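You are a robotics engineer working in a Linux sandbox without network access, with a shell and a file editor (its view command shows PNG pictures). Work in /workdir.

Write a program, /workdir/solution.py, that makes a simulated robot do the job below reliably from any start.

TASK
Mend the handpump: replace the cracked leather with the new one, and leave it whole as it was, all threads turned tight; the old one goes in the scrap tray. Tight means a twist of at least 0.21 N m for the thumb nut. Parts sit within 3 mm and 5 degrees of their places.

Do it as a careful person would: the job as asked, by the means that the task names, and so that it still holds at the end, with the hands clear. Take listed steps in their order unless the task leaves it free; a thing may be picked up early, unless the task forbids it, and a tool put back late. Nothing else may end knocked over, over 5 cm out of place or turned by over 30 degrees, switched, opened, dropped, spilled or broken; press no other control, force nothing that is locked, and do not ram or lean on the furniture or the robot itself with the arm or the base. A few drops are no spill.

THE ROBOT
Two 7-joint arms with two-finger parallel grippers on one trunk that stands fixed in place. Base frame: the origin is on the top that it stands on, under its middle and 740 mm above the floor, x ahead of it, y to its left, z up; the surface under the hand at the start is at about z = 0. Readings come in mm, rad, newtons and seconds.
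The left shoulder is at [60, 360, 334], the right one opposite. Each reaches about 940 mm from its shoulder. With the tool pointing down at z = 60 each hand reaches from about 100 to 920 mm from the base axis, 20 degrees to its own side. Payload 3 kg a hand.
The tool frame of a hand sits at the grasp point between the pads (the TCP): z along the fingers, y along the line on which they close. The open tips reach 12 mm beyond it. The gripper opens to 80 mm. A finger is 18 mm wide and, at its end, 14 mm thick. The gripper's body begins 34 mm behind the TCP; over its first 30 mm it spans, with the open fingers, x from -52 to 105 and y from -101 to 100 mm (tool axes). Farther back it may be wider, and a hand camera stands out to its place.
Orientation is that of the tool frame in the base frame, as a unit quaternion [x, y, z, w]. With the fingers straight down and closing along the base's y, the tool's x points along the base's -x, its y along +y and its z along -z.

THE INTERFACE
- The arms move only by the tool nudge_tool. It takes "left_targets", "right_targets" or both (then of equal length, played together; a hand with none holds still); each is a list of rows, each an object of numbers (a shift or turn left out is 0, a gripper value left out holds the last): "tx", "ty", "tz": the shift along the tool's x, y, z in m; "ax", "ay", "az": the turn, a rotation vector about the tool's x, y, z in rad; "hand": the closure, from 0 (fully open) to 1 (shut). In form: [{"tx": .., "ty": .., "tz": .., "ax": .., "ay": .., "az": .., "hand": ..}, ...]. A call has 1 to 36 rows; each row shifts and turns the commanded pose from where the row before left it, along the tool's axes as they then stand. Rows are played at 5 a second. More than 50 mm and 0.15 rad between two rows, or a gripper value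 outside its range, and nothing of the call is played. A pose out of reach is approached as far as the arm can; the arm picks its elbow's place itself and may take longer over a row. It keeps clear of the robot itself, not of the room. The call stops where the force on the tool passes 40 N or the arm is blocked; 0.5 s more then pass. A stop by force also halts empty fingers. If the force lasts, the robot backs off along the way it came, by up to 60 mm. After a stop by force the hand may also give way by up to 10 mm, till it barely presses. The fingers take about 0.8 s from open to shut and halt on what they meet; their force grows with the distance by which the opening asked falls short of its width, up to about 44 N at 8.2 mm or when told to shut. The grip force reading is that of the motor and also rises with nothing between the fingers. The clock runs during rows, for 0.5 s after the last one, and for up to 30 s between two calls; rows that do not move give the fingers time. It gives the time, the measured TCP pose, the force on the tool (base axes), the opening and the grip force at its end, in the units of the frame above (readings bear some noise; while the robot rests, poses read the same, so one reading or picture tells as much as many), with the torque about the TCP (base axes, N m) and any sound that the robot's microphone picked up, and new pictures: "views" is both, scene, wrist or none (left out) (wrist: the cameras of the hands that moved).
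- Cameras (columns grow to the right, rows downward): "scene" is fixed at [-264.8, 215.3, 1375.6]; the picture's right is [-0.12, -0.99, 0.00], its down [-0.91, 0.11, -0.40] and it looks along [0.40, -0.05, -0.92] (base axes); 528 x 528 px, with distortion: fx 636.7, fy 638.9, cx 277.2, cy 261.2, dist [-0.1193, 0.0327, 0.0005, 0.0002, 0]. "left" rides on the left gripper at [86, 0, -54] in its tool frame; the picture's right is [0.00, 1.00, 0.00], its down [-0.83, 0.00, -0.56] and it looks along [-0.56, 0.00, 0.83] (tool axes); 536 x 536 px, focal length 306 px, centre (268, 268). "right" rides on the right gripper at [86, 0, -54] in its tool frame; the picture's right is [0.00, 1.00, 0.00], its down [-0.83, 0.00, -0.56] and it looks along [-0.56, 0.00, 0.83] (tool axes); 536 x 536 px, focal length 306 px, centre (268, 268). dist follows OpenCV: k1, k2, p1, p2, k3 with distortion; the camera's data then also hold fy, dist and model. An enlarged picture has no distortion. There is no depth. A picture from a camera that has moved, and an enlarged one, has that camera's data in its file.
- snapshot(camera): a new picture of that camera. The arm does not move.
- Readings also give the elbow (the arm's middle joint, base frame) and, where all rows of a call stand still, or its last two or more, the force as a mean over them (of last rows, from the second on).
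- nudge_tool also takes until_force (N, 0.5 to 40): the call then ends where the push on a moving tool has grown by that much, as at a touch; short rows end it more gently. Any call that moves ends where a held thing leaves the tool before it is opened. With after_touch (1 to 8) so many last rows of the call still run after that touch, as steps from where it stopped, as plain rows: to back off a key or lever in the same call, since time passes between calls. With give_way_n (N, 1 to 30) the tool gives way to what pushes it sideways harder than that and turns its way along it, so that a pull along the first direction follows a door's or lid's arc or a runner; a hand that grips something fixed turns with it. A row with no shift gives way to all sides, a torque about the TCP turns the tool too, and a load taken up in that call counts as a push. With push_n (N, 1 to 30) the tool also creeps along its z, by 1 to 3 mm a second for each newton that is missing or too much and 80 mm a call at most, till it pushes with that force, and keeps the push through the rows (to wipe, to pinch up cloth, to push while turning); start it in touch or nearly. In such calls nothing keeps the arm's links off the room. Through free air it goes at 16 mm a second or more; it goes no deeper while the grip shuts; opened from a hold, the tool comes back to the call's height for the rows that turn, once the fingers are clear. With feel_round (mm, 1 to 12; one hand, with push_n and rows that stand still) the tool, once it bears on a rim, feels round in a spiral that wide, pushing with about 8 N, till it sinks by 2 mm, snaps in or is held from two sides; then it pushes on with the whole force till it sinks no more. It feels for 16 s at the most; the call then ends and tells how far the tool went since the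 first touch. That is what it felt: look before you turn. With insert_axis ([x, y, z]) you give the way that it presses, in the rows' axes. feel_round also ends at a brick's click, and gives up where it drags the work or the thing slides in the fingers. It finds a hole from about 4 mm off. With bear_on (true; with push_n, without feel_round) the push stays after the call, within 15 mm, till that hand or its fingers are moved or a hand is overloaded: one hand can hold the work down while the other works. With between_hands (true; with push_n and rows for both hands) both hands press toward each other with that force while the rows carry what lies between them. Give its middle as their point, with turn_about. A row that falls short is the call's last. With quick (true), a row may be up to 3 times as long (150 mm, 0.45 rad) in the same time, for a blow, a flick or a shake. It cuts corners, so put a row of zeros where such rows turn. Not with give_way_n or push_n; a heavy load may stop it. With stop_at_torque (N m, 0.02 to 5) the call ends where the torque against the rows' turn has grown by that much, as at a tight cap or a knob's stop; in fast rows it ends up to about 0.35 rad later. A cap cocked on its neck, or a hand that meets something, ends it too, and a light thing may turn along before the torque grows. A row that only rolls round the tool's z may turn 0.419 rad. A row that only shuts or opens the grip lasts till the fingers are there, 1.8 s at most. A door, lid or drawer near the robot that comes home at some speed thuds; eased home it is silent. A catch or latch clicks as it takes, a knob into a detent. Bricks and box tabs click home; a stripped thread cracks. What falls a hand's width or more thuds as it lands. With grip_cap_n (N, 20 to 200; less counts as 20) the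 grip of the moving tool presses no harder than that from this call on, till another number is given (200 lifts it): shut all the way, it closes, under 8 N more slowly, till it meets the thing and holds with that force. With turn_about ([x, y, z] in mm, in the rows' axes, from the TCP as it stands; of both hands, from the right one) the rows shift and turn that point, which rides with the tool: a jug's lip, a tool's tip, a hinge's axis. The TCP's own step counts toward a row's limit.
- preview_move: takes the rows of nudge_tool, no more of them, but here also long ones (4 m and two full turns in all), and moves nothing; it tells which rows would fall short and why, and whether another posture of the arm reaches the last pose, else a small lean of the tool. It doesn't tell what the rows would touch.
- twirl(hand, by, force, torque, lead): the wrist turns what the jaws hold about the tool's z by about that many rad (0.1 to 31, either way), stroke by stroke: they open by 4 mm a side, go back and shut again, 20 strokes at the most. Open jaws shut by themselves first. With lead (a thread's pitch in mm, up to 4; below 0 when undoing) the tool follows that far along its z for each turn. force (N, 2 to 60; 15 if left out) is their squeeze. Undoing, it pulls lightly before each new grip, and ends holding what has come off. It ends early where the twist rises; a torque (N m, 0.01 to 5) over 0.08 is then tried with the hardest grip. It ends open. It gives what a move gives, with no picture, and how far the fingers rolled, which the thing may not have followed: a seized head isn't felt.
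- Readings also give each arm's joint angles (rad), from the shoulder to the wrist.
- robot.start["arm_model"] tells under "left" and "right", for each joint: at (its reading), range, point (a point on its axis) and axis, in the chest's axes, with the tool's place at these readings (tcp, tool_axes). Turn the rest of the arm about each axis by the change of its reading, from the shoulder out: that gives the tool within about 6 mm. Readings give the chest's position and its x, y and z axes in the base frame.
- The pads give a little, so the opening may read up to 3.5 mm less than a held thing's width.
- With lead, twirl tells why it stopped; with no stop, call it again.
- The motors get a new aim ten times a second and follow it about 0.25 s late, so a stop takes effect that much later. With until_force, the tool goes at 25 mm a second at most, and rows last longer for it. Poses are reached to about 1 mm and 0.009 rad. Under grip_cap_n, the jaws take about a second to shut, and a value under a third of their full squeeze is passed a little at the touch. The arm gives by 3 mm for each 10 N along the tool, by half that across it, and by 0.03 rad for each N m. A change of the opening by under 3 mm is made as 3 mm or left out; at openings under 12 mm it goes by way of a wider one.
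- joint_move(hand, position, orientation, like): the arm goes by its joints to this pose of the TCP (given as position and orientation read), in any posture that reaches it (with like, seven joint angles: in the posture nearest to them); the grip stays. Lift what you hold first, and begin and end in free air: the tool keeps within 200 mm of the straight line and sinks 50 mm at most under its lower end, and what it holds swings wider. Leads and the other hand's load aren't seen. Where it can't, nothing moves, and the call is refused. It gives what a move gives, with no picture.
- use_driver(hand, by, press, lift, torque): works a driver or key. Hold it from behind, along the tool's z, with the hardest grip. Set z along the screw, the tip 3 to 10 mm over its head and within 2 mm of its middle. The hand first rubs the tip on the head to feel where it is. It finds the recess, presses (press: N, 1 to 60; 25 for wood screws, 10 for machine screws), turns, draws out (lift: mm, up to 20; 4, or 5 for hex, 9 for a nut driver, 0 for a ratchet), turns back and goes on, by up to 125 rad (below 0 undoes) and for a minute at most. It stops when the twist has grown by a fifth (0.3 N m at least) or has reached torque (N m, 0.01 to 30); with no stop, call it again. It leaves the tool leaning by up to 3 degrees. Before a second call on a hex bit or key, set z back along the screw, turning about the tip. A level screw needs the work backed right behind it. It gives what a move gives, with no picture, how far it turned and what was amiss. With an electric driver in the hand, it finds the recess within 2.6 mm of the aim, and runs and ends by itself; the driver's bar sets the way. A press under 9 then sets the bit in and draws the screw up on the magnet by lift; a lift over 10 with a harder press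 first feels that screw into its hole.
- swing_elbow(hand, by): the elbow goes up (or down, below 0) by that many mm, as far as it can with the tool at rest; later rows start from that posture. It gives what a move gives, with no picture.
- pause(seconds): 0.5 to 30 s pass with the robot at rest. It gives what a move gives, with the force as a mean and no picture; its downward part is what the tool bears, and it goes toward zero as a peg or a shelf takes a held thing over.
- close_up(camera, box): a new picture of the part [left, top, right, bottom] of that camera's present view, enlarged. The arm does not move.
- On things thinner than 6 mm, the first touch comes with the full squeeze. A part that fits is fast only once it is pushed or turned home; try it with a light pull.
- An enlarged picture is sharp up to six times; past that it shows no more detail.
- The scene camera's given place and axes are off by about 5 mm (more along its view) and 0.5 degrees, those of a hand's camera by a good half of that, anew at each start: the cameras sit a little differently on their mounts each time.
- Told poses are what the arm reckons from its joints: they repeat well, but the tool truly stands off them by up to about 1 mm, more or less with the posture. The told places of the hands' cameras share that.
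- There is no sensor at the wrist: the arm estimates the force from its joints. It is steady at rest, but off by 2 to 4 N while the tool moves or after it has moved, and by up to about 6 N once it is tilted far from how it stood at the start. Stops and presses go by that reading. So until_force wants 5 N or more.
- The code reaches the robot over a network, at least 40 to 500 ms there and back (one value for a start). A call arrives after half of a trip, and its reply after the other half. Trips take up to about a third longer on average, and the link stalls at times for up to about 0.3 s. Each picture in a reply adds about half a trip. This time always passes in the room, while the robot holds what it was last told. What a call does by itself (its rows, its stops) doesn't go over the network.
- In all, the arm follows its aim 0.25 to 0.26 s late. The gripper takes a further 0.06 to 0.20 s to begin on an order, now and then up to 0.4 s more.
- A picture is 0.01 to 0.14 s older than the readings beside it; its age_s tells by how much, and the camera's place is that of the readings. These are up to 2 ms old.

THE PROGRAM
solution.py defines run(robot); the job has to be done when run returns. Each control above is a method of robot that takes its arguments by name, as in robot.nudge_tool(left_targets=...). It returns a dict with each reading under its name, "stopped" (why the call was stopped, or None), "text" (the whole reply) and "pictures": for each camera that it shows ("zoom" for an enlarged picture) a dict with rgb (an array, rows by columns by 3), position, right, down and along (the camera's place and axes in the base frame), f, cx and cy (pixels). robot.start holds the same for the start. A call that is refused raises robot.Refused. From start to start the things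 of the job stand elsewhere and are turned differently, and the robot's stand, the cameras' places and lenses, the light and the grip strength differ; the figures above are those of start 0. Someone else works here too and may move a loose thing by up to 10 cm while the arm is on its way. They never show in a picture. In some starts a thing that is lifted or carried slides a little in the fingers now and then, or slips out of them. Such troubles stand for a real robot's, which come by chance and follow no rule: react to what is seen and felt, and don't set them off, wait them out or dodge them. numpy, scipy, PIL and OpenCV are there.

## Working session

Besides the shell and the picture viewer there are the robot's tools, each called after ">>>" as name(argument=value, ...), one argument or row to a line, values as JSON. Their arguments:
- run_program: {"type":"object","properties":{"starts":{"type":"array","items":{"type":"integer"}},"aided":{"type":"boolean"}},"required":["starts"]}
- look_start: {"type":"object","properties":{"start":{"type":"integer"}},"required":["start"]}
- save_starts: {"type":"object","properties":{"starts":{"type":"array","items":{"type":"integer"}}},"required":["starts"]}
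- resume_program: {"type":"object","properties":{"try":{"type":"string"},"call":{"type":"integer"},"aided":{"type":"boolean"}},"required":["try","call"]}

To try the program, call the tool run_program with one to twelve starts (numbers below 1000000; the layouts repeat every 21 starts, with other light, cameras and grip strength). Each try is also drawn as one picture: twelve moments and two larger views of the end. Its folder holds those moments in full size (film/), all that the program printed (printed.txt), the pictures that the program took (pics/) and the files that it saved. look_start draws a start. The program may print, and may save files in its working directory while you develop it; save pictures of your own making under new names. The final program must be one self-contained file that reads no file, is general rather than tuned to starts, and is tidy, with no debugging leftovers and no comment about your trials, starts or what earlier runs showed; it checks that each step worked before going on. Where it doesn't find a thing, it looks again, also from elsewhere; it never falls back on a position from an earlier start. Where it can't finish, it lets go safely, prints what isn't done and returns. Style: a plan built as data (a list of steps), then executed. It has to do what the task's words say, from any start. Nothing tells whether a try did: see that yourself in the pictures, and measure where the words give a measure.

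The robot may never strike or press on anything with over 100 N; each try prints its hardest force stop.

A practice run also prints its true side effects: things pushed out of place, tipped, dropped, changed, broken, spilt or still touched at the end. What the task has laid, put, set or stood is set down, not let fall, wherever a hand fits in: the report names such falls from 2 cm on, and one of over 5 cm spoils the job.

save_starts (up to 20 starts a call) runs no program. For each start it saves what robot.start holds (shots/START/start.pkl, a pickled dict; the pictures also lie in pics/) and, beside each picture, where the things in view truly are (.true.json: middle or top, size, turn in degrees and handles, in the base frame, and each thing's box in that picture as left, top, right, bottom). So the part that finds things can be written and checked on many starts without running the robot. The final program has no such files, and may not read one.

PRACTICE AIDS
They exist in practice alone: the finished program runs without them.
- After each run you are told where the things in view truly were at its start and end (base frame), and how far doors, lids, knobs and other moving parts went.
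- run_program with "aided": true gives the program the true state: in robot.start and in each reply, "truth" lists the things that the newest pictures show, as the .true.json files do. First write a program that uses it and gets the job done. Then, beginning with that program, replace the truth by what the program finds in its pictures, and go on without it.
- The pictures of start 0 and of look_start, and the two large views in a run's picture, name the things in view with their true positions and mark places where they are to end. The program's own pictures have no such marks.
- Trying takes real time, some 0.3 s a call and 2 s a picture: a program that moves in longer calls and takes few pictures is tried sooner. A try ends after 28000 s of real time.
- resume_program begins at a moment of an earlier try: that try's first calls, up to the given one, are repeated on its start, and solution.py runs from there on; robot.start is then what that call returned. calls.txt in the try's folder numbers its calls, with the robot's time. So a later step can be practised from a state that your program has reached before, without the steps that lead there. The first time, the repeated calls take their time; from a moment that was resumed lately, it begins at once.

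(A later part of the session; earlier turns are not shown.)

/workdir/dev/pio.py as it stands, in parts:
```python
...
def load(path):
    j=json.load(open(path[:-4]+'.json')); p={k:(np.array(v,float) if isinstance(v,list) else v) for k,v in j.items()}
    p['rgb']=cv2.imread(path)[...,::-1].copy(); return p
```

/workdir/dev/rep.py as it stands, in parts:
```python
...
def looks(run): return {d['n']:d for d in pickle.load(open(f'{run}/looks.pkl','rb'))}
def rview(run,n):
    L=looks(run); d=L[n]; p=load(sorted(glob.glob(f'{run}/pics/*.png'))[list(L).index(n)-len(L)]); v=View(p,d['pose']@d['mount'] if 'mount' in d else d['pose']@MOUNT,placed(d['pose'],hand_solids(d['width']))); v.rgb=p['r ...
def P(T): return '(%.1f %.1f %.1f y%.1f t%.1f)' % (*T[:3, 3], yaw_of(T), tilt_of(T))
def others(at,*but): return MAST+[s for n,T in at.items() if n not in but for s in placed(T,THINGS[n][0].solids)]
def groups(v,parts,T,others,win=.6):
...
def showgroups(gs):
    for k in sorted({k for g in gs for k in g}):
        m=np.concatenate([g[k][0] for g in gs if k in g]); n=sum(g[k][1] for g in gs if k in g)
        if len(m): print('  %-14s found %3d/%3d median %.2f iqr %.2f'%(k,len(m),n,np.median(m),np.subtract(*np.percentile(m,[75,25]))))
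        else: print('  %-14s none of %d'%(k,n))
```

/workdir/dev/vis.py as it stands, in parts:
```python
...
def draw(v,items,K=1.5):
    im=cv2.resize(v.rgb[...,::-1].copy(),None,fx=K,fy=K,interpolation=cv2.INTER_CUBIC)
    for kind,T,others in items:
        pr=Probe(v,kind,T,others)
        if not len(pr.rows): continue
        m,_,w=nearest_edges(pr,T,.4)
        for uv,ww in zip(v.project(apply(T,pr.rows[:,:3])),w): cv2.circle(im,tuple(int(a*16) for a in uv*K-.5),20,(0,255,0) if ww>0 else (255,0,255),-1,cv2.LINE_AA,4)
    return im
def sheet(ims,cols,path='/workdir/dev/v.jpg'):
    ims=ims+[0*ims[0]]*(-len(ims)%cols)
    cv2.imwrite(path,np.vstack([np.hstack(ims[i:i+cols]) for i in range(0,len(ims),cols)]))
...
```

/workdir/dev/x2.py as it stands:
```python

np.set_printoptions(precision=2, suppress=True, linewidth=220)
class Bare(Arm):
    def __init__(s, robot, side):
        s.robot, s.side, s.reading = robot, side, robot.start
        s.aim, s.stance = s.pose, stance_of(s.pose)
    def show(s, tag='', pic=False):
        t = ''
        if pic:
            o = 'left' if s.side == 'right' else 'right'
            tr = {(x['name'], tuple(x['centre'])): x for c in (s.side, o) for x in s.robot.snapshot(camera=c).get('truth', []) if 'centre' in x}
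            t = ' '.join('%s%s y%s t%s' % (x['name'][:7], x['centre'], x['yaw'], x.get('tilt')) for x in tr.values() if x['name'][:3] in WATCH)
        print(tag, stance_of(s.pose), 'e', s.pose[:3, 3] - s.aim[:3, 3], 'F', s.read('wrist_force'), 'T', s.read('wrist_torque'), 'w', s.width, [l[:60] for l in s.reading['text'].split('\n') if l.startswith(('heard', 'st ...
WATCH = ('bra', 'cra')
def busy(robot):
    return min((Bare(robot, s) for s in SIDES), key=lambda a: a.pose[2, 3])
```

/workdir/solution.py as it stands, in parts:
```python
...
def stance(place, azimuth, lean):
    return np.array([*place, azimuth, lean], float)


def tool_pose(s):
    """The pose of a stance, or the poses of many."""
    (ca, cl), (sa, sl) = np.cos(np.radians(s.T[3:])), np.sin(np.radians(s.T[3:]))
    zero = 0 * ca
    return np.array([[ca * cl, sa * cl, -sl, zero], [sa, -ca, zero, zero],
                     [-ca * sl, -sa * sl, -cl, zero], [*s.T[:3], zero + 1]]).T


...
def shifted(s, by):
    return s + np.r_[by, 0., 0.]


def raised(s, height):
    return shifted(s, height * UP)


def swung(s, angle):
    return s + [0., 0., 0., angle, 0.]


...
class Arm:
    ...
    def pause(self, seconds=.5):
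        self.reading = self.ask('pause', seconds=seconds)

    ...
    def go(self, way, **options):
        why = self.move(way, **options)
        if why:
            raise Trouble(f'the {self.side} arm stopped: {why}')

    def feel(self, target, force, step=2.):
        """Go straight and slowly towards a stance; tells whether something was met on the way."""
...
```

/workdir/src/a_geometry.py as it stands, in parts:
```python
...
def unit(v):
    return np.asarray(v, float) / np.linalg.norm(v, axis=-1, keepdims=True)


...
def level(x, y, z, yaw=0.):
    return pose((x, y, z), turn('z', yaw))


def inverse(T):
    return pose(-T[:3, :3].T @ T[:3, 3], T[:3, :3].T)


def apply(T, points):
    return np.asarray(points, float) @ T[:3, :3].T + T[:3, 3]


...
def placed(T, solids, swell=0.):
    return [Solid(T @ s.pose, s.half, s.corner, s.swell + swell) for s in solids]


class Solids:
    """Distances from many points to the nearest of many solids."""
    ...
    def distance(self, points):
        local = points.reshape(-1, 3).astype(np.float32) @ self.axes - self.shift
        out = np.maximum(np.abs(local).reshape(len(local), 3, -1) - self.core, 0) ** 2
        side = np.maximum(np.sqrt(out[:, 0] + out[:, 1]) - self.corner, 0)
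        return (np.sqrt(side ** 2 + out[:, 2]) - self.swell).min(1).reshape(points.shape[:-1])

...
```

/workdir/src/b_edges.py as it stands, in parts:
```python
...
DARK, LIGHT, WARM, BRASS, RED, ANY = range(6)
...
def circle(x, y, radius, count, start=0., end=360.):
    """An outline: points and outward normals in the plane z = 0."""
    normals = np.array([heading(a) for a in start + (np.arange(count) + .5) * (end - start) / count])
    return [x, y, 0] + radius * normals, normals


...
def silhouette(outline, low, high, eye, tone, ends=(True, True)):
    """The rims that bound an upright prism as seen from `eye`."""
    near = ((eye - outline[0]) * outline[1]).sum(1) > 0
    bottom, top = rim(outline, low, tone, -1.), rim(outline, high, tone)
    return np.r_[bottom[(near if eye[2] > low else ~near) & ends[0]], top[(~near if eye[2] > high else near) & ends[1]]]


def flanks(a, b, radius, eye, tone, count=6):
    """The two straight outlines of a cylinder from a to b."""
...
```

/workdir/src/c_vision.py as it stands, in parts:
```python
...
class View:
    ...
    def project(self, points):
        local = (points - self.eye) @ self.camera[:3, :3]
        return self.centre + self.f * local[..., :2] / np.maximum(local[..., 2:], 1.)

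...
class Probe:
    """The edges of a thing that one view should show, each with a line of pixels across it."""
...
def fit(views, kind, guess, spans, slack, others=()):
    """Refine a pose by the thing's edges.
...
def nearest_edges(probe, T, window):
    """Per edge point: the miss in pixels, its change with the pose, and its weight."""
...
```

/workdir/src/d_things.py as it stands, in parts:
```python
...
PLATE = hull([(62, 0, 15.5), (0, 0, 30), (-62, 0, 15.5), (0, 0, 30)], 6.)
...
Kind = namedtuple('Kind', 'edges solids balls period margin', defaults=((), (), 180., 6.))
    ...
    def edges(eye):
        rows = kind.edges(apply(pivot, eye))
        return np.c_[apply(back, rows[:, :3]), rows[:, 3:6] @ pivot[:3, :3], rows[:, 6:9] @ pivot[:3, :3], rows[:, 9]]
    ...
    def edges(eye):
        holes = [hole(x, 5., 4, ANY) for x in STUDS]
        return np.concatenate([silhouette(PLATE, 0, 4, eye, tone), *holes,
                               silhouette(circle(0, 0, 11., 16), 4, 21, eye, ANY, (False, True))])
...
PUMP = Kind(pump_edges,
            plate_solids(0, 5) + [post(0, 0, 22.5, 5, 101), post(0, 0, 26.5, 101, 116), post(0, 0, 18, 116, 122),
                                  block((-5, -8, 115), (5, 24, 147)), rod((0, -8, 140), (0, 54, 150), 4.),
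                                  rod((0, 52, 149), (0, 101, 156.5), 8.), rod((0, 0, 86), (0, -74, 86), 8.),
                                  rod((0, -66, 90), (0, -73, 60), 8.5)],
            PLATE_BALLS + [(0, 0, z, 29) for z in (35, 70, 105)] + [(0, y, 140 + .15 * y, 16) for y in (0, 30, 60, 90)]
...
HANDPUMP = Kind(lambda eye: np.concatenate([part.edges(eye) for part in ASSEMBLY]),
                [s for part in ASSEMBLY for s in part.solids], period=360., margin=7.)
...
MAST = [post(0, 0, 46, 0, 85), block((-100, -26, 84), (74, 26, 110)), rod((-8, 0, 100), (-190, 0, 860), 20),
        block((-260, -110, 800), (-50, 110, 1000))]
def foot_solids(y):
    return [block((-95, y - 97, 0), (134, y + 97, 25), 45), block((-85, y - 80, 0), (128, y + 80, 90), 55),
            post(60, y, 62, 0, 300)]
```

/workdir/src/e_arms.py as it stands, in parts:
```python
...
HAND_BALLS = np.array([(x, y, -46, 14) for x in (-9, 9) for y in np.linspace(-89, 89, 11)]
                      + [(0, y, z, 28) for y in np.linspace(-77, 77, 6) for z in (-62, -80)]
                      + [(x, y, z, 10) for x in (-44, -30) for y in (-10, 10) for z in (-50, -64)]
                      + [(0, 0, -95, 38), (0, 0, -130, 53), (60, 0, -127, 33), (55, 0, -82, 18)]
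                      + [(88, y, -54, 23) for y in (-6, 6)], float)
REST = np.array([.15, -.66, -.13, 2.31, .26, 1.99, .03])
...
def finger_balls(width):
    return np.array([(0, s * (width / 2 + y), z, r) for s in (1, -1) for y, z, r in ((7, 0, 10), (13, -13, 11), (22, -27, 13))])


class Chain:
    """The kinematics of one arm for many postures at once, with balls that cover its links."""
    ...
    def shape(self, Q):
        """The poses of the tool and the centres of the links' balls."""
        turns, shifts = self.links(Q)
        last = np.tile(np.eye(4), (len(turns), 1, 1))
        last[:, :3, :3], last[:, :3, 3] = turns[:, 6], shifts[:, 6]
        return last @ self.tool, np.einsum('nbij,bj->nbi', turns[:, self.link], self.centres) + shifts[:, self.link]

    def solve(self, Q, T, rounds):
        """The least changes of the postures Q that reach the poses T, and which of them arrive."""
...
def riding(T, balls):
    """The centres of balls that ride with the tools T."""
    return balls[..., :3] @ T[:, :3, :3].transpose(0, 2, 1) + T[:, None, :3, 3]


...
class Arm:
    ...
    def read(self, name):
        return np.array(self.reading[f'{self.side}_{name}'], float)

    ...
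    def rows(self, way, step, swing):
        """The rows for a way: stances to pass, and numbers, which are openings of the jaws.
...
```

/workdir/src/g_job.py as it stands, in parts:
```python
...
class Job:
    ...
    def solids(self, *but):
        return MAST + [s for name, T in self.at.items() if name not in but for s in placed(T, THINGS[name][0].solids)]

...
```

```bash
cd /workdir && cat > dev/x4.py <<'EOF'
def run(robot):
    a = busy(robot); a.pause(); g = stance((187.19, 31.02, 183.), 89.93, -55)
    a.aim = tool_pose(g); a.stance = g
    def trial(tag, s, h=14, step=4., regrip=True, hold=0):
        if regrip: a.go([76., 76., s, s, 0., 0.])
        a.feel(raised(s, h), 25., step=step); a.show(tag, True)
        if hold:
            a.pause(hold); a.show('  held', True)
        a.feel(raised(s, -2), 10., step=2.); a.show('  down')
    a.go([0., 0.]); a.feel(raised(g, 26), 25., step=4.); a.show('first', True)
    a.pause(8); a.show('  held', True)
    a.go([raised(g, 42)]); a.show('  high', True)
    a.go([swung(raised(g, 42), 8), swung(raised(g, 42), -8), raised(g, 42)]); a.show('  swung', True)
    a.go([raised(g, 26)]); a.feel(raised(g, -2), 10., step=2.); a.show('  down', True)
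    trial('again', g, regrip=False)
    trial('slow', g, regrip=False, step=1.)
    trial('regrip', g)
    c = shifted(g, (-1., -1., 0))
    trial('centre', c)
    trial('centre', c)
    trial('x+2', shifted(c, (2, 0, 0)))
    trial('x-2', shifted(c, (-2, 0, 0)))
    trial('y+2', shifted(c, (0, 2, 0)))
    trial('y-2', shifted(c, (0, -2, 0)))
EOF
cat src/[a-e]_*.py dev/x2.py dev/x4.py > solution.py
```

```text
(no output)
```

>>> resume_program(
  try="014_start9",
  call=129,
  aided=true,
)

```text
start 9: the program ran to its end; ended at 622 s after 61 calls; force stops 0; side effects: rp body is still touched; picture: runs/020_start9/film.png
truly, at the start (base frame, mm): new leather middle [111.0, -164.0, 11.0], turned 61.0 degrees; brass pump middle [197.0, 30.0, 156.0], turned -90.0 degrees; thumb nut middle [186.0, 92.0, 89.0], turned -90.0 degrees; thumb nut middle [186.0, -32.0, 89.0], turned -90.0 degrees; scrap top [289.0, 223.0, 4.0], turned -69.0 degrees; pump leaflet middle [369.0, -321.0, 133.0], turned -102.0 degrees
truly, at the end (base frame, mm): new leather middle [111.0, -164.0, 11.0], turned 61.0 degrees; brass pump middle [196.0, 29.0, 156.0], turned -90.0 degrees; thumb nut middle [420.0, 90.0, 11.0], turned -49.0 degrees; thumb nut middle [209.0, -181.0, 11.0], turned -128.0 degrees; scrap top [289.0, 223.0, 4.0], turned -69.0 degrees; scrap tray middle [289.0, 223.0, 16.0], turned -69.0 degrees; pump leaflet middle [369.0, -321.0, 133.0], turned -102.0 degrees
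-5.5] T [-0.26  0.07  0.08] w 51.8 [] brass p[197.0, 30.0, 170.0] y-90.0 t0 cracked[187.0, 30.0, 81.0] y-90.0 t0 brass p[197.0, 29.0, 170.0] y-90.0 t0
  down [187.6   30.8  183.2   90.07 -55.27] e [ 0.41 -0.22  0.  ] F [ 0.4 -0.5 -0.9] T [-0.39  0.18  0.14] w 51.8 ['stopped in row 8 (left hand): the force on the tool changed '] 
centre [185.7   30.3  197.    89.89 -55.16] e [-0.49  0.27  0.04] F [ 0.2 -1.6 -4.5] T [-0.35  0.04  0.1 ] w 51.8 [] brass p[196.0, 30.0, 170.0] y-89.0 t0 cracked[186.0, 30.0, 81.0] y-89.0 t0
  down [186.1   30.   183.4   89.82 -55.2 ] e [-0.09 -0.02  0.  ] F [ 0.  -1.1 -1.9] T [-0.36  0.19  0.2 ] w 51.8 ['stopped in row 8 (left hand): the force on the tool changed '] 
centre [186.2   30.1  196.7   89.78 -55.09] e [ 0.01  0.1  -0.27] F [ 1.3 -0.7 -4. ] T [-0.51  0.13  0.13] w 51.8 [] brass p[196.0, 30.0, 170.0] y-89.0 t0 cracked[186.0, 30.0, 81.0] y-89.0 t0 brass p[196.0, 30.0, 169.0] y-89.0 t0
  down [186.3   29.9  183.6   89.78 -55.09] e [ 0.11 -0.12  0.  ] F [-0.9 -1.3 -3.2] T [-0.28  0.19  0.11] w 51.8 ['stopped in row 8 (left hand): the force on the tool changed '] 
x+2 [187.6   30.7  195.3   89.67 -55.2 ] e [-0.59  0.68 -1.73] F [ 0.7 -1.4 -7.1] T [-0.25  0.11  0.15] w 51.8 [] brass p[198.0, 30.0, 168.0] y-90.0 t0 cracked[187.0, 30.0, 93.0] y-90.0 t0
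  down [187.6   30.2  183.2   89.63 -55.27] e [-0.59  0.16  2.18] F [-0.1 -0.6  2.9] T [-0.17  0.2   0.23] w 51.8 [] 
x-2 [184.    30.6  196.5   90.22 -54.72] e [-0.19  0.58 -0.53] F [ 0.8 -2.2 -4.3] T [-0.19  0.17  0.18] w 52.0 [] brass p[195.0, 30.0, 170.0] y-90.0 t1 cracked[186.0, 29.0, 81.0] y-89.0 t0
  down [184.7   30.2  183.9   90.04 -54.83] e [0.51 0.18 0.  ] F [ 1.6 -2.3 -1.1] T [-0.6   0.26  0.2 ] w 52.0 ['stopped in row 8 (left hand): the force on the tool changed '] 
y+2 [185.8   32.4  196.6   90.   -54.72] e [-0.39  0.39 -0.43] F [ 0.3 -0.5 -4.7] T [-0.38  0.22  0.08] w 52.0 [] brass p[196.0, 30.0, 170.0] y-90.0 t0 cracked[186.0, 29.0, 81.0] y-89.0 t0
  down [185.8   31.7  182.4   89.89 -54.8 ] e [-0.39 -0.33  1.38] F [ 0.4 -1.4  2.5] T [-0.42  0.26  0.16] w 52.0 [] 
y-2 [185.7   27.6  196.9   89.85 -54.91] e [-0.49 -0.39 -0.14] F [-0.4  0.5 -5.1] T [-0.37  0.11 -0.13] w 51.8 [] brass p[196.0, 28.0, 170.0] y-90.0 t1 cracked[186.0, 29.0, 81.0] y-90.0 t0 brass p[196.0, 28.0, 169.0] y-90.0 t1
  down [185.9   28.2  183.9   89.71 -54.91] e [-0.29  0.18  0.  ] F [ 0.   0.6 -0.4] T [-0.38  0.08  0.2 ] w 51.8 ['stopped in row 8 (left hand): the force on the tool changed ']
```

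```bash
cd /workdir; cut -c1-300 runs/020_start9/printed.txt | head -20
```

```text
first [187.3   31.4  208.6   89.96 -54.98] e [ 0.11  0.37 -0.39] F [ 0.3 -0.9 -5.6] T [-0.2   0.23  0.16] w 51.8 [] brass p[197.0, 30.0, 182.0] y-90.0 t0 cracked[186.0, 30.0, 81.0] y-90.0 t0
  held [187.3   31.4  208.5   89.96 -54.98] e [ 0.11  0.37 -0.49] F [ 0.2 -0.9 -5.6] T [-0.21  0.21  0.15] w 51.8 [] brass p[197.0, 30.0, 182.0] y-90.0 t0 cracked[186.0, 30.0, 81.0] y-90.0 t0
  high [186.6   30.9  224.8   90.07 -54.94] e [-0.59 -0.11 -0.2 ] F [-1.3 -0.7 -5. ] T [-0.25  0.07  0.1 ] w 51.8 [] brass p[197.0, 30.0, 198.0] y-90.0 t0 cracked[186.0, 30.0, 81.0] y-90.0 t0
  swung [187.    30.7  224.8   89.78 -55.09] e [-0.19 -0.31 -0.2 ] F [-0.4 -0.7 -4.3] T [-0.3   0.12 -0.02] w 51.8 [] brass p[198.0, 30.0, 198.0] y-90.0 t0 cracked[186.0, 30.0, 81.0] y-90.0 t0
  down [186.8   31.1  182.9   89.71 -55.12] e [-0.39  0.08  0.  ] F [-0.4 -2.3 -2.4] T [-0.34  0.12  0.13] w 51.8 ['stopped in row 14 (left hand): the force on the tool changed'] brass p[197.0, 30.0, 156.0] y-90.0 t0 cracked[187.0, 30.0, 81.0] y-90.0 t0
again [186.7   30.9  196.8   89.71 -55.09] e [-0.49 -0.14 -0.25] F [ 0.6 -1.1 -6.2] T [-0.17  0.35  0.1 ] w 51.8 [] brass p[197.0, 30.0, 170.0] y-90.0 t0 brass p[197.0, 29.0, 170.0] y-90.0 t0 cracked[187.0, 30.0, 81.0] y-90.0 t0
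  down [187.1   31.   183.2   89.82 -55.02] e [-0.09 -0.02  0.  ] F [ 0.6 -0.4 -0.4] T [-0.59  0.38  0.2 ] w 51.8 ['stopped in row 8 (left hand): the force on the tool changed '] 
slow [187.5   31.3  196.4   89.78 -55.09] e [ 0.31  0.27 -0.59] F [-0.5 -0.6 -4.5] T [-0.44  0.15  0.05] w 51.8 [] brass p[198.0, 30.0, 170.0] y-90.0 t0 cracked[187.0, 30.0, 81.0] y-90.0 t0 brass p[197.0, 30.0, 170.0] y-90.0 t0
  down [187.4   30.6  183.    89.71 -55.09] e [ 0.21 -0.45  2.02] F [ 1.3 -0.8  4.6] T [-0.31  0.27  0.13] w 51.8 [] 
regrip [186.8   31.   197.    90.03 -55.2 ] e [-0.39 -0.03  0.01] F [ 0.4  0.4 -5.5] T [-0.26  0.07  0.08] w 51.8 [] brass p[197.0, 30.0, 170.0] y-90.0 t0 cracked[187.0, 30.0, 81.0] y-90.0 t0 brass p[197.0, 29.0, 170.0] y-90.0 t0
  down [187.6   30.8  183.2   90.07 -55.27] e [ 0.41 -0.22  0.  ] F [ 0.4 -0.5 -0.9] T [-0.39  0.18  0.14] w 51.8 ['stopped in row 8 (left hand): the force on the tool changed '] 
centre [185.7   30.3  197.    89.89 -55.16] e [-0.49  0.27  0.04] F [ 0.2 -1.6 -4.5] T [-0.35  0.04  0.1 ] w 51.8 [] brass p[196.0, 30.0, 170.0] y-89.0 t0 cracked[186.0, 30.0, 81.0] y-89.0 t0
  down [186.1   30.   183.4   89.82 -55.2 ] e [-0.09 -0.02  0.  ] F [ 0.  -1.1 -1.9] T [-0.36  0.19  0.2 ] w 51.8 ['stopped in row 8 (left hand): the force on the tool changed '] 
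centre [186.2   30.1  196.7   89.78 -55.09] e [ 0.01  0.1  -0.27] F [ 1.3 -0.7 -4. ] T [-0.51  0.13  0.13] w 51.8 [] brass p[196.0, 30.0, 170.0] y-89.0 t0 cracked[186.0, 30.0, 81.0] y-89.0 t0 brass p[196.0, 30.0, 169.0] y-89.0 t0
  down [186.3   29.9  183.6   89.78 -55.09] e [ 0.11 -0.12  0.  ] F [-0.9 -1.3 -3.2] T [-0.28  0.19  0.11] w 51.8 ['stopped in row 8 (left hand): the force on the tool changed '] 
x+2 [187.6   30.7  195.3   89.67 -55.2 ] e [-0.59  0.68 -1.73] F [ 0.7 -1.4 -7.1] T [-0.25  0.11  0.15] w 51.8 [] brass p[198.0, 30.0, 168.0] y-90.0 t0 cracked[187.0, 30.0, 93.0] y-90.0 t0
  down [187.6   30.2  183.2   89.63 -55.27] e [-0.59  0.16  2.18] F [-0.1 -0.6  2.9] T [-0.17  0.2   0.23] w 51.8 [] 
x-2 [184.    30.6  196.5   90.22 -54.72] e [-0.19  0.58 -0.53] F [ 0.8 -2.2 -4.3] T [-0.19  0.17  0.18] w 52.0 [] brass p[195.0, 30.0, 170.0] y-90.0 t1 cracked[186.0, 29.0, 81.0] y-89.0 t0
  down [184.7   30.2  183.9   90.04 -54.83] e [0.51 0.18 0.  ] F [ 1.6 -2.3 -1.1] T [-0.6   0.26  0.2 ] w 52.0 ['stopped in row 8 (left hand): the force on the tool changed '] 
y+2 [185.8   32.4  196.6   90.   -54.72] e [-0.39  0.39 -0.43] F [ 0.3 -0.5 -4.7] T [-0.38  0.22  0.08] w 52.0 [] brass p[196.0, 30.0, 170.0] y-90.0 t0 cracked[186.0, 29.0, 81.0] y-89.0 t0
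```

```bash
cd /workdir && ls runs; cat dev/exp4.py; cut -c1-200 runs/007_start0/printed.txt | tail -42; grep -v "^      fit" runs/014_start4/log.txt | grep -B4 -A1 "out of reach" | head -12 | cut -c1-330
```

```text
003_start14
003_start16
004_start14
005_start0
006_start0
007_start0
008_start1
008_start13
008_start15
008_start16
008_start17
008_start18
008_start19
008_start2
008_start3
008_start5
008_start6
008_start9
009_start4
010_start0
010_start1
010_start4
011_start0
011_start1
011_start4
011_start9
012_start0
013_start1
014_start0
014_start1
014_start2
014_start3
014_start4
014_start9
015_start9
016_start1
017_start1
018_start1
019_start1
020_start9
import time
def run(robot):
    R=Arm(robot,'right'); T0=time.time()
    n=np.array([186.,18,96.5])
    a0,a1,t=258,322,30
    R.go([(n+[0,0,6],frame(a1,t))],step=10,tag='over',views='wrist')
    R.go([(n+[0,0,-12],None)],step=1,until_force=7,tag='down',views='wrist')
    def tr(r): return [(x['centre'],x['yaw'],x['tilt']) for x in r.get('truth',[]) if x['name']=='thumb nut' and x['centre'][1]<50]
    print(tr(R.last))
    R.p[:2]=n[:2]; R.R=frame(a1,t)
    R.go([(R.p+[0,0,-2],None)],tag='press')
    z=R.p[2]
    for i in range(40):
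        if i: R.go([([186,18,101-5*i/34],None),(None,None,0)],tag=None)
        if i<31:
            R.go([(None,frame(a,t)) for a in np.linspace(a1,a0,10)[1:]],tag='turn' if i<3 else None)
        else:
            for a in np.linspace(a1,a0,9)[1:]:
                R.go([(None,frame(a,t))],turn=0.05,tag=None)
                print(i,a,'T',R.g('wrist_torque'),'lag',np.degrees(Rot.from_matrix(R.mR@R.R.T).as_rotvec()),R.last.get('sound'),R.last['stopped'],R.g('gripper_width'))
        if i<4:
            R.go([(R.p+[0,0,5 if i==0 else 3],None),(None,None),(None,None)],tag='pull',views='wrist'); print(tr(R.last))
            R.go([(R.p+[0,0,-3],None)],tag=None)
        tight=abs(R.g('wrist_torque')[2])>0.6
        r=R.go([(None,None,40)]+[(None,frame(a,t)) for a in np.linspace(a0,a1,10)[1:]],tag=None,views='wrist' if i>29 or i<2 else 'none')
        if i>29 or i<2: print(i,tr(r))
        if tight: break
    print(R.last['text'],time.time()-T0)
37 274.0 T [-0.19  0.3   0.44] lag [-0.23  0.44  0.9 ] None None 27.0
37 266.0 T [-0.22  0.04  0.25] lag [-0.4   0.48  0.69] None None 27.0
37 258.0 T [-0.27  0.    0.2 ] lag [-0.2   0.69  0.42] None None 26.7
37 [([186.0, 18.0, 89.0], -109.0, 0)]
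38 314.0 T [-0.33  0.37  0.33] lag [-0.1   0.85  1.72] None None 27.0
38 306.0 T [-0.45  0.47  0.77] lag [-0.1   0.7   1.51] None None 27.3
38 298.0 T [-0.13  0.19  0.05] lag [-0.09  0.52  0.72] None None 27.0
38 290.0 T [-0.29  0.43  0.2 ] lag [-0.19  0.48  0.45] None None 26.4
38 282.0 T [-0.25  0.04  0.59] lag [-0.32  0.35  1.64] None None 26.4
38 274.0 T [-0.13  0.38  0.6 ] lag [-0.07  0.36  1.22] None None 26.7
38 266.0 T [-0.14 -0.23  0.29] lag [-0.14  0.49  0.94] None None 27.3
38 258.0 T [-0.3  -0.23  0.26] lag [-0.23  0.59  0.81] None None 27.0
38 [([186.0, 18.0, 89.0], -113.0, 0)]
39 314.0 T [0.03 0.06 0.57] lag [-0.08  0.48  1.42] None None 26.4
39 306.0 T [0.05 0.28 0.46] lag [0.25 0.55 1.16] None None 27.0
39 298.0 T [0.01 0.08 0.28] lag [0.03 0.38 0.99] None None 27.3
39 290.0 T [-0.17  0.23 -0.02] lag [-0.44  0.51  0.49] None None 26.7
39 282.0 T [-0.55 -0.38  0.16] lag [-0.29  0.58  1.11] None None 26.4
39 274.0 T [-0.17  0.31  0.79] lag [-0.33  0.45  1.16] None None 26.7
39 266.0 T [0.02 0.05 0.49] lag [-0.47  0.64  1.06] None None 27.0
39 258.0 T [-0.29 -0.11  0.37] lag [0.04 0.66 0.75] None None 27.0
39 [([186.0, 18.0, 89.0], -115.0, 0)]
time: 779.2
left_position: [387.9, 467.4, 417.6]
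left_orientation: [0.001, 1.0, 0.0, 0.0]
left_wrist_force: [-0.2, -1.7, 0.1]
left_wrist_torque: [0.19, 0.07, 0.04]
left_gripper_width: 80.1
left_grasp_force: 0.2
left_joint angles: [-0.232, -0.686, -0.066, 2.482, -0.042, 1.344, -0.276]
left_elbow: [-74.0, 333.9, 631.0]
right_position: [186.6, 17.5, 95.4]
right_orientation: [0.913, -0.311, -0.251, -0.08]
right_wrist_force: [0.5, 0.4, -0.4]
right_wrist_torque: [-0.44, 0.42, 0.18]
right_gripper_width: 39.9
right_grasp_force: 0.0
right_joint angles: [0.716, 0.126, 0.445, 2.674, 1.147, 0.513, -2.393]
right_elbow: [121.9, -259.0, 637.9]
right joints allow a turn about the tool's z of: [4.363, -1.222]
chest position: [-0.1, 0.1, 333.9]
chest axes: [[1.0, 0.0, 0.0], [0.0, 1.0, 0.0], [0.0, 0.0, 1.0]] 727.8842258453369
   > see_held left right nut (7.4 0.0 15.9 y16.5 t155.0) . -> (6.7 0.0 15.2 y16.4 t155.2) abs (149.9 -149.7 25.5 y-89.7 t0.2) [0.1s]
#62 nudge l t231.9 r1 [ 149.9  -150.2    30.    -75.25   25.05] e[-0.22  0.02 -0.55] lag-0.25 F[ 1.7 -0.7  0.8] Tz0.13 w27.0 g47 
#63 nudge l t234.4 r10 [ 149.9  -150.2    17.8   -75.15   25.15] e[-0.23  0.06  6.22] lag-0.15 F[ 1.2 -0.5  1.5] Tz0.04 w27.0 g47 ["stopped in row 9 (left hand): the force on the tool changed by as much as was asked; the commanded pose now lies on the row's line, as far along as the tool got"]
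   > carry left right nut (7.4 0.0 15.9 y16.5 t155.0) . . -> (6.7 0.0 15.2 y16.4 t155.2) [0.1s]
#64 nudge l t236.2 r7 [ 152.8  -161.9    43.2   -75.15   25.15] e[ -4.9   16.77 -38.13] lag-0.15 F[-0.2  0.5 -0.1] Tz-0.16 w40.0 g0 ["left hand out of reach, approached as far as the arm can: row 5 (row 5: the arm would meet the robot's body; short by 14.0 mm and 0.0 rad)"]
Traceback (most recent call last):
--
    arm.go([opening, opening, backed(arm.stance, GATE)], step=15.)
    ~~~~~~^^^^^^^^^^^^^^^^^^^^^^^^^^^^^^^^^^^^^^^^^^^^^^^^^^^^^^^^
  File "solution.py", line 801, in go
    raise Trouble(f'the {self.side} arm stopped: {why}')
<run_path>.Trouble: the left arm stopped: out of reach
```

```bash
cd /workdir && cat > dev/t10.py <<'EOF'
exec(open('/workdir/dev/rep.py').read())
L=looks('runs/014_start4'); d=L[max(L)]
st=pickle.load(open('shots/4/start.pkl','rb')); ch=Chain(st,'left')
q=d['q'][None]
for s in [stance((149.9,-150.2,17.8),-75.15,25.15), stance((152.8,-161.9,43.2),-75.15,25.15), stance((154.3,-167.7,56),-75.15,25.15)]:
    for _ in range(5): q,ok=ch.solve(q,tool_pose(s)[None],3)
    T,C=ch.shape(q)
    for k,m in enumerate(MAST):
        g=Solids([m]).distance(C[0])-ch.radii; i=g.argmin()
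        H=np.r_[HAND_BALLS,finger_balls(40)]; h=Solids([m]).distance(riding(T,H))[0]-H[:,3]
        print(k,'link',ch.link[i],C[0,i],'%.1f'%g[i],'hand %.1f'%h.min(), H[h.argmin()])
    f=Solids(foot_solids(-360)); print('otherfoot',(f.distance(riding(T,H))[0]-H[:,3]).min(), q)
EOF
OMP_NUM_THREADS=1 python3 dev/t10.py; grep -h "head pan" runs/014_start4/log.txt | head -1
```

```text
0 link 4 [ 119.56 -140.74  254.41] 168.9 hand 135.1 [-44.  10. -50.  10.]
1 link 4 [ 119.56 -140.74  254.41] 140.0 hand 115.0 [-44.  10. -50.  10.]
2 link 4 [ 119.56 -140.74  254.41] 143.1 hand 168.5 [-44.  10. -50.  10.]
3 link 2 [217.73 129.28 511.41] 337.1 hand 651.4 [   0.    0. -130.   53.]
otherfoot 31.586231231689453 [[ 0.61  0.92  0.82  1.9  -0.68  1.14 -2.63]]
0 link 4 [ 120.58 -153.41  279.59] 195.2 hand 147.1 [-44.  10. -50.  10.]
1 link 4 [ 120.58 -153.41  279.59] 167.2 hand 126.6 [-44.  10. -50.  10.]
2 link 4 [ 120.58 -153.41  279.59] 156.7 hand 177.1 [ -9.  89. -46.  14.]
3 link 2 [212.97 133.28 520.5 ] 327.5 hand 630.1 [   0.    0. -130.   53.]
otherfoot 35.781551361083984 [[ 0.61  0.9   0.85  1.87 -0.65  1.2  -2.65]]
0 link 4 [ 121.17 -159.69  292.28] 208.5 hand 154.5 [ -9.  89. -46.  14.]
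1 link 4 [ 121.17 -159.69  292.28] 180.9 hand 132.8 [-44.  10. -50.  10.]
2 link 4 [ 121.17 -159.69  292.28] 163.5 hand 182.6 [ -9.  89. -46.  14.]
3 link 2 [210.48 135.06 524.63] 322.9 hand 619.6 [   0.    0. -130.   53.]
otherfoot 42.220741271972656 [[ 0.61  0.88  0.86  1.85 -0.63  1.22 -2.66]]
```

```bash
cd /workdir && cat >> dev/t10.py <<'EOF'
    o=Chain(st,'right'); so=Solids(o.solids(REST))
    for nm,S in (('foot',f),('arm',so)):
        g=S.distance(C[0])-ch.radii; h=S.distance(riding(T,H))[0]-H[:,3]; print('   ',nm,'link %.1f'%g.min(),ch.link[g.argmin()],C[0,g.argmin()],'hand %.1f'%h.min(),H[h.argmin()], riding(T,H)[0,h.argmin()])
EOF
OMP_NUM_THREADS=1 python3 dev/t10.py | grep '^   '; ls dev/keep/014_start9/pics | tail -5; ls runs/020_start9/pics | head -12
```

```text
    foot link 50.3 5 [ 176.21 -249.62  236.85] hand 31.6 [ 88.   6. -54.  23.] [ 170.4  -250.92   29.28]
    arm link 58.8 5 [ 176.21 -249.62  236.85] hand 134.1 [   0.    0. -130.   53.] [ 164.06 -203.6   135.48]
    foot link 44.7 5 [ 179.11 -261.32  262.25] hand 35.8 [ 88.   6. -54.  23.] [ 173.3  -262.62   54.68]
    arm link 45.0 5 [ 179.11 -261.32  262.25] hand 111.3 [   0.    0. -130.   53.] [ 166.96 -215.3   160.88]
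    foot link 42.2 5 [ 180.61 -267.12  275.05] hand 42.2 [ 88.   6. -54.  23.] [ 174.8  -268.42   67.48]
    arm link 39.7 5 [ 180.61 -267.12  275.05] hand 100.4 [   0.    0. -130.   53.] [ 168.46 -221.1   173.68]
161_right.png
166_zoom.json
166_zoom.png
173_zoom.json
173_zoom.png
174_left.json
174_left.png
175_right.json
175_right.png
177_left.json
177_left.png
178_right.json
178_right.png
180_left.json
180_left.png
181_right.json
181_right.png
```

```bash
cd /workdir && cat > dev/t11.py <<'EOF'
exec(open('/workdir/dev/rep.py').read())
ims=[]
for run in ('014_start9','014_start1','014_start2'):
    run='dev/keep/'+run; L=looks(run); print(run,[(n,d['side'][0],d['pose'][:3,3].round()) for n,d in L.items() if d['pose'][2,3]<400 and 70<d['width'] or 45<d['width']<56])
    for n,d in L.items():
        if d['pose'][2,3]<400 and (70<d['width']):
            v=rview(run,n); T=d['at']['pump']; o=others(d['at'],'pump')
            f=fit([v],PUMP,T,np.array(ON_BENCH[0]),np.array(ON_BENCH[1]),o); print(n,P(f.pose),f.share,f.count); ims.append(draw(v,[(PUMP,f.pose,o)],1.2))
        if 45<d['width']<56:
            v=rview(run,n); T=level(*d['pose'][:2,3],d['pose'][2,3]-109,[t for t in d['truth'] if t['name']=='brass pump'][0]['yaw']); o=others(d['at'],'pump')
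            ims.append(draw(v,[(PUMP,T,o)],1.2))
sheet(ims,3)
EOF
OMP_NUM_THREADS=1 python3 dev/t11.py
```

```text
dev/keep/014_start9 [(127, 'l', array([187., -27., 223.])), (133, 'l', array([450., 420., 134.]))]
127 (187.2 31.0 74.0 y-90.1 t0.0) 0.6728971962616822 72
dev/keep/014_start1 [(128, 'r', array([157., -21., 223.])), (134, 'r', array([419., 150., 134.]))]
128 (185.9 -70.5 74.0 y-89.5 t0.0) 0.7431192660550459 81
dev/keep/014_start2 [(118, 'l', array([185., -72., 230.])), (124, 'l', array([450., 270., 134.]))]
118 (185.9 -19.6 74.0 y-90.0 t0.0) 0.8979591836734694 88
```

View /workdir/dev/v.jpg

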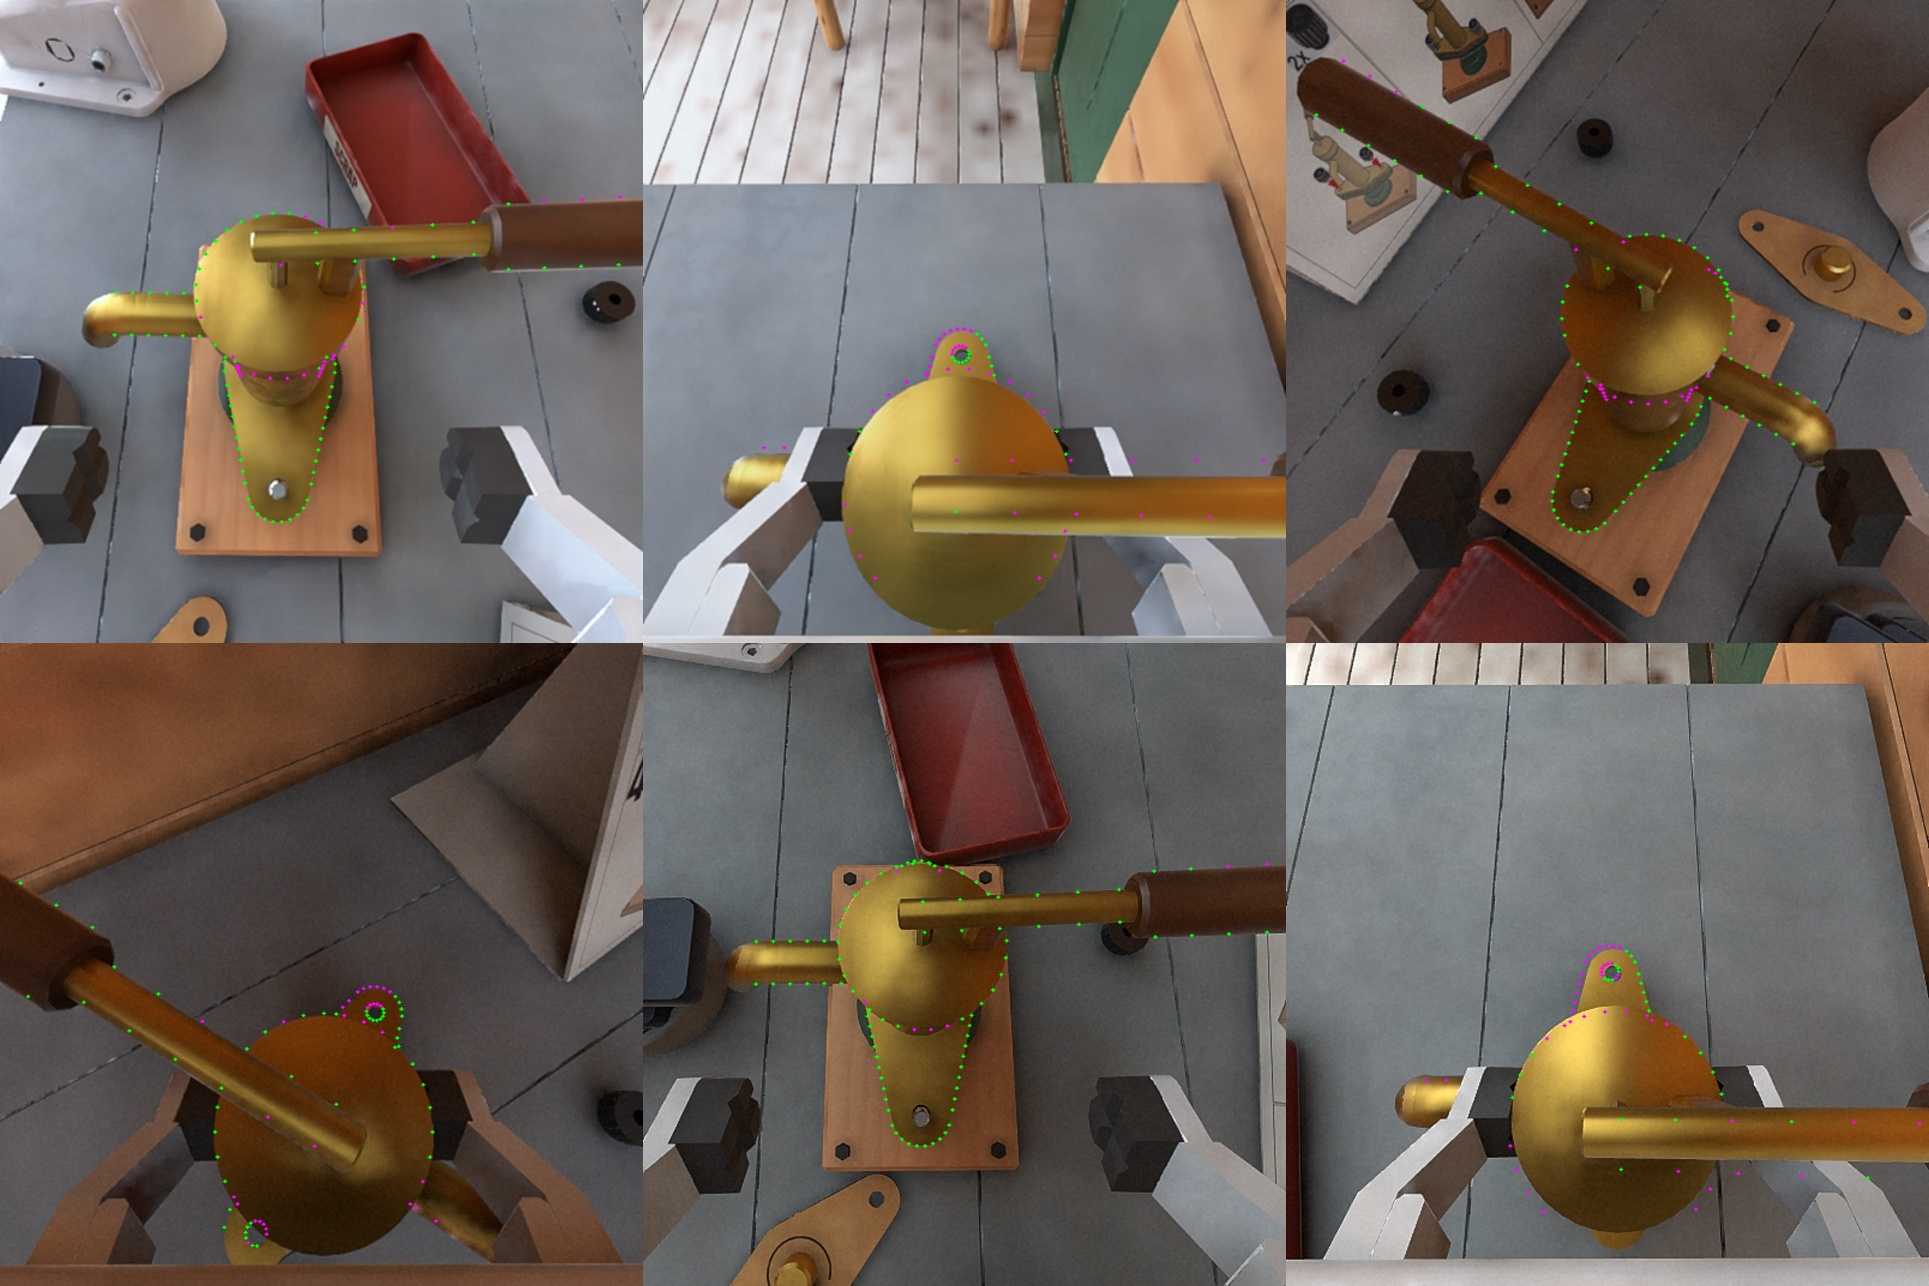

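```bash
cd /workdir && cat > dev/t12.py <<'EOF'
exec(open('/workdir/dev/rep.py').read())
from scipy.optimize import least_squares
V=[]
for run in ('014_start9','014_start1','014_start2'):
    run='dev/keep/'+run; L=looks(run)
    for n,d in L.items():
        if d['pose'][2,3]<400 and (70<d['width']): V.append((rview(run,n),d['at']['pump'],others(d['at'],'pump')))
        if d['pose'][2,3]>400 and 'pump' in d['at'] and n>30: V.append((rview(run,n),d['at']['pump'],others(d['at'],'pump')+foot_solids(360)+foot_solids(-360)))
for run in ('014_start0','014_start3','014_start4','014_start9','014_start1','014_start2'):
    run='dev/keep/'+run; L=looks(run); B=list(L.values())[-1]['at']['base']
    for n,d in list(L.items())[:8]:
        v=rview(run,n)
        if v.f>500 and 'base' not in d['at']: V.append((v,B@SEATS['pump'],placed(B,HANDPUMP.solids[:10])))
def parts(p):
    return dict(plate=lambda e:silhouette(PLATE,0,5,e,BRASS),
      captop=lambda e:silhouette(circle(0,0,p[0],30),p[1],p[2],e,BRASS,(False,True)),
      capbot=lambda e:silhouette(circle(0,0,p[0],30),p[1],p[2],e,BRASS,(True,False)),
      capfl=lambda e:flanks((0,0,103),(0,0,113),p[0],e,BRASS),
      barrel=lambda e:flanks((0,0,15),(0,0,90),p[3],e,BRASS,10),
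      rod=lambda e:flanks((0,0,p[4]),(0,48,p[4]+48*p[5]),p[6],e,ANY),
      handle=lambda e:flanks((0,56,p[4]+56*p[5]),(0,97,p[4]+97*p[5]),p[7],e,ANY),
      spout=lambda e:flanks((0,-30,p[8]),(0,-62,p[9]),p[10],e,BRASS))
p=np.array([26.5,101,116,22,141,.16,4,8,86,86,8.])
def kind(p): return Kind(lambda e:np.concatenate([f(e) for f in parts(p).values()]),PUMP.solids)
for it in range(4):
    A=[];b=[];gs=[];k=kind(p);N=len(V)
    for i,(v,T,o) in enumerate(V):
        f=fit([v],k,T,np.array([5,5,0,0,0,3.]),np.array([3,3,.3,.1,.1,2]),o)
        if f.share<.5: continue
        gs.append(groups(v,parts(p),f.pose,o+placed(f.pose,PUMP.solids)))
        pr=Probe(v,k,f.pose,o); m,mv,w=nearest_edges(pr,f.pose,1.)
        eye=apply(inverse(f.pose),v.eye); r0=k.edges(eye); idx=[np.abs(r0-r).sum(1).argmin() for r in pr.rows]
        uv=v.project(apply(f.pose,pr.rows[:,:3])); al=unit(v.project(apply(f.pose,pr.rows[:,:3]+.2*pr.rows[:,3:6]))-uv); ac=al[:,::-1]*[1,-1]
        ac*=np.sign(((v.project(apply(f.pose,pr.rows[:,:3]+.2*pr.rows[:,6:9]))-uv)*ac).sum(1))[:,None]
        J=[]
        for j in range(len(p)):
            q=p.copy(); q[j]+=1e-3; r1=kind(q).edges(eye)
            J.append(((v.project(apply(f.pose,r1[idx,:3]))-uv)*ac).sum(1)/1e-3 if r1.shape==r0.shape else 0*m)
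        M=np.zeros((len(m),len(p)+3*N)); M[:,:len(p)]=np.array(J).T; M[:,len(p)+3*i:len(p)+3*i+3]=mv[:,[0,1,5]]
        A.append(M*np.sqrt(w)[:,None]); b.append(m*np.sqrt(w))
    A=np.vstack(A);b=np.concatenate(b); H=A.T@A+.05*np.eye(A.shape[1]); x=np.linalg.solve(H,A.T@b); p=p+x[:len(p)]
    print(len(gs),p,'\n   sd',np.sqrt(np.diag(np.linalg.inv(H)))[:len(p)])
showgroups(gs)
EOF
OMP_NUM_THREADS=1 python3 dev/t12.py
```

```text
30 [ 26.31 100.99 115.69  22.   142.19   0.13   3.89   7.79  86.12  86.94   7.67] 
   sd [0.03 0.17 0.12 0.04 0.12 0.   0.04 0.03 0.13 0.15 0.04]
30 [ 26.13 101.   115.55  22.02 143.06   0.11   3.79   7.66  86.19  87.66   7.55] 
   sd [0.03 0.16 0.12 0.04 0.1  0.   0.03 0.03 0.13 0.14 0.03]
31 [ 26.   100.85 115.48  22.01 143.47   0.1    3.78   7.63  86.15  88.01   7.5 ] 
   sd [0.03 0.15 0.11 0.04 0.09 0.   0.03 0.03 0.13 0.14 0.03]
31 [ 25.9  100.73 115.51  22.02 143.67   0.1    3.79   7.63  86.08  88.22   7.5 ] 
   sd [0.03 0.15 0.11 0.04 0.09 0.   0.03 0.03 0.13 0.15 0.03]
  barrel         found 351/520 median -0.06 iqr 1.01
  capbot         found 216/421 median -0.19 iqr 1.32
  capfl          found 327/372 median -0.54 iqr 1.29
  captop         found 296/317 median -0.24 iqr 0.89
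  handle         found 322/364 median -0.05 iqr 0.42
  plate          found 1290/1405 median -0.09 iqr 1.00
  rod            found 315/345 median 0.02 iqr 0.70
  spout          found 309/358 median -0.06 iqr 0.77
```

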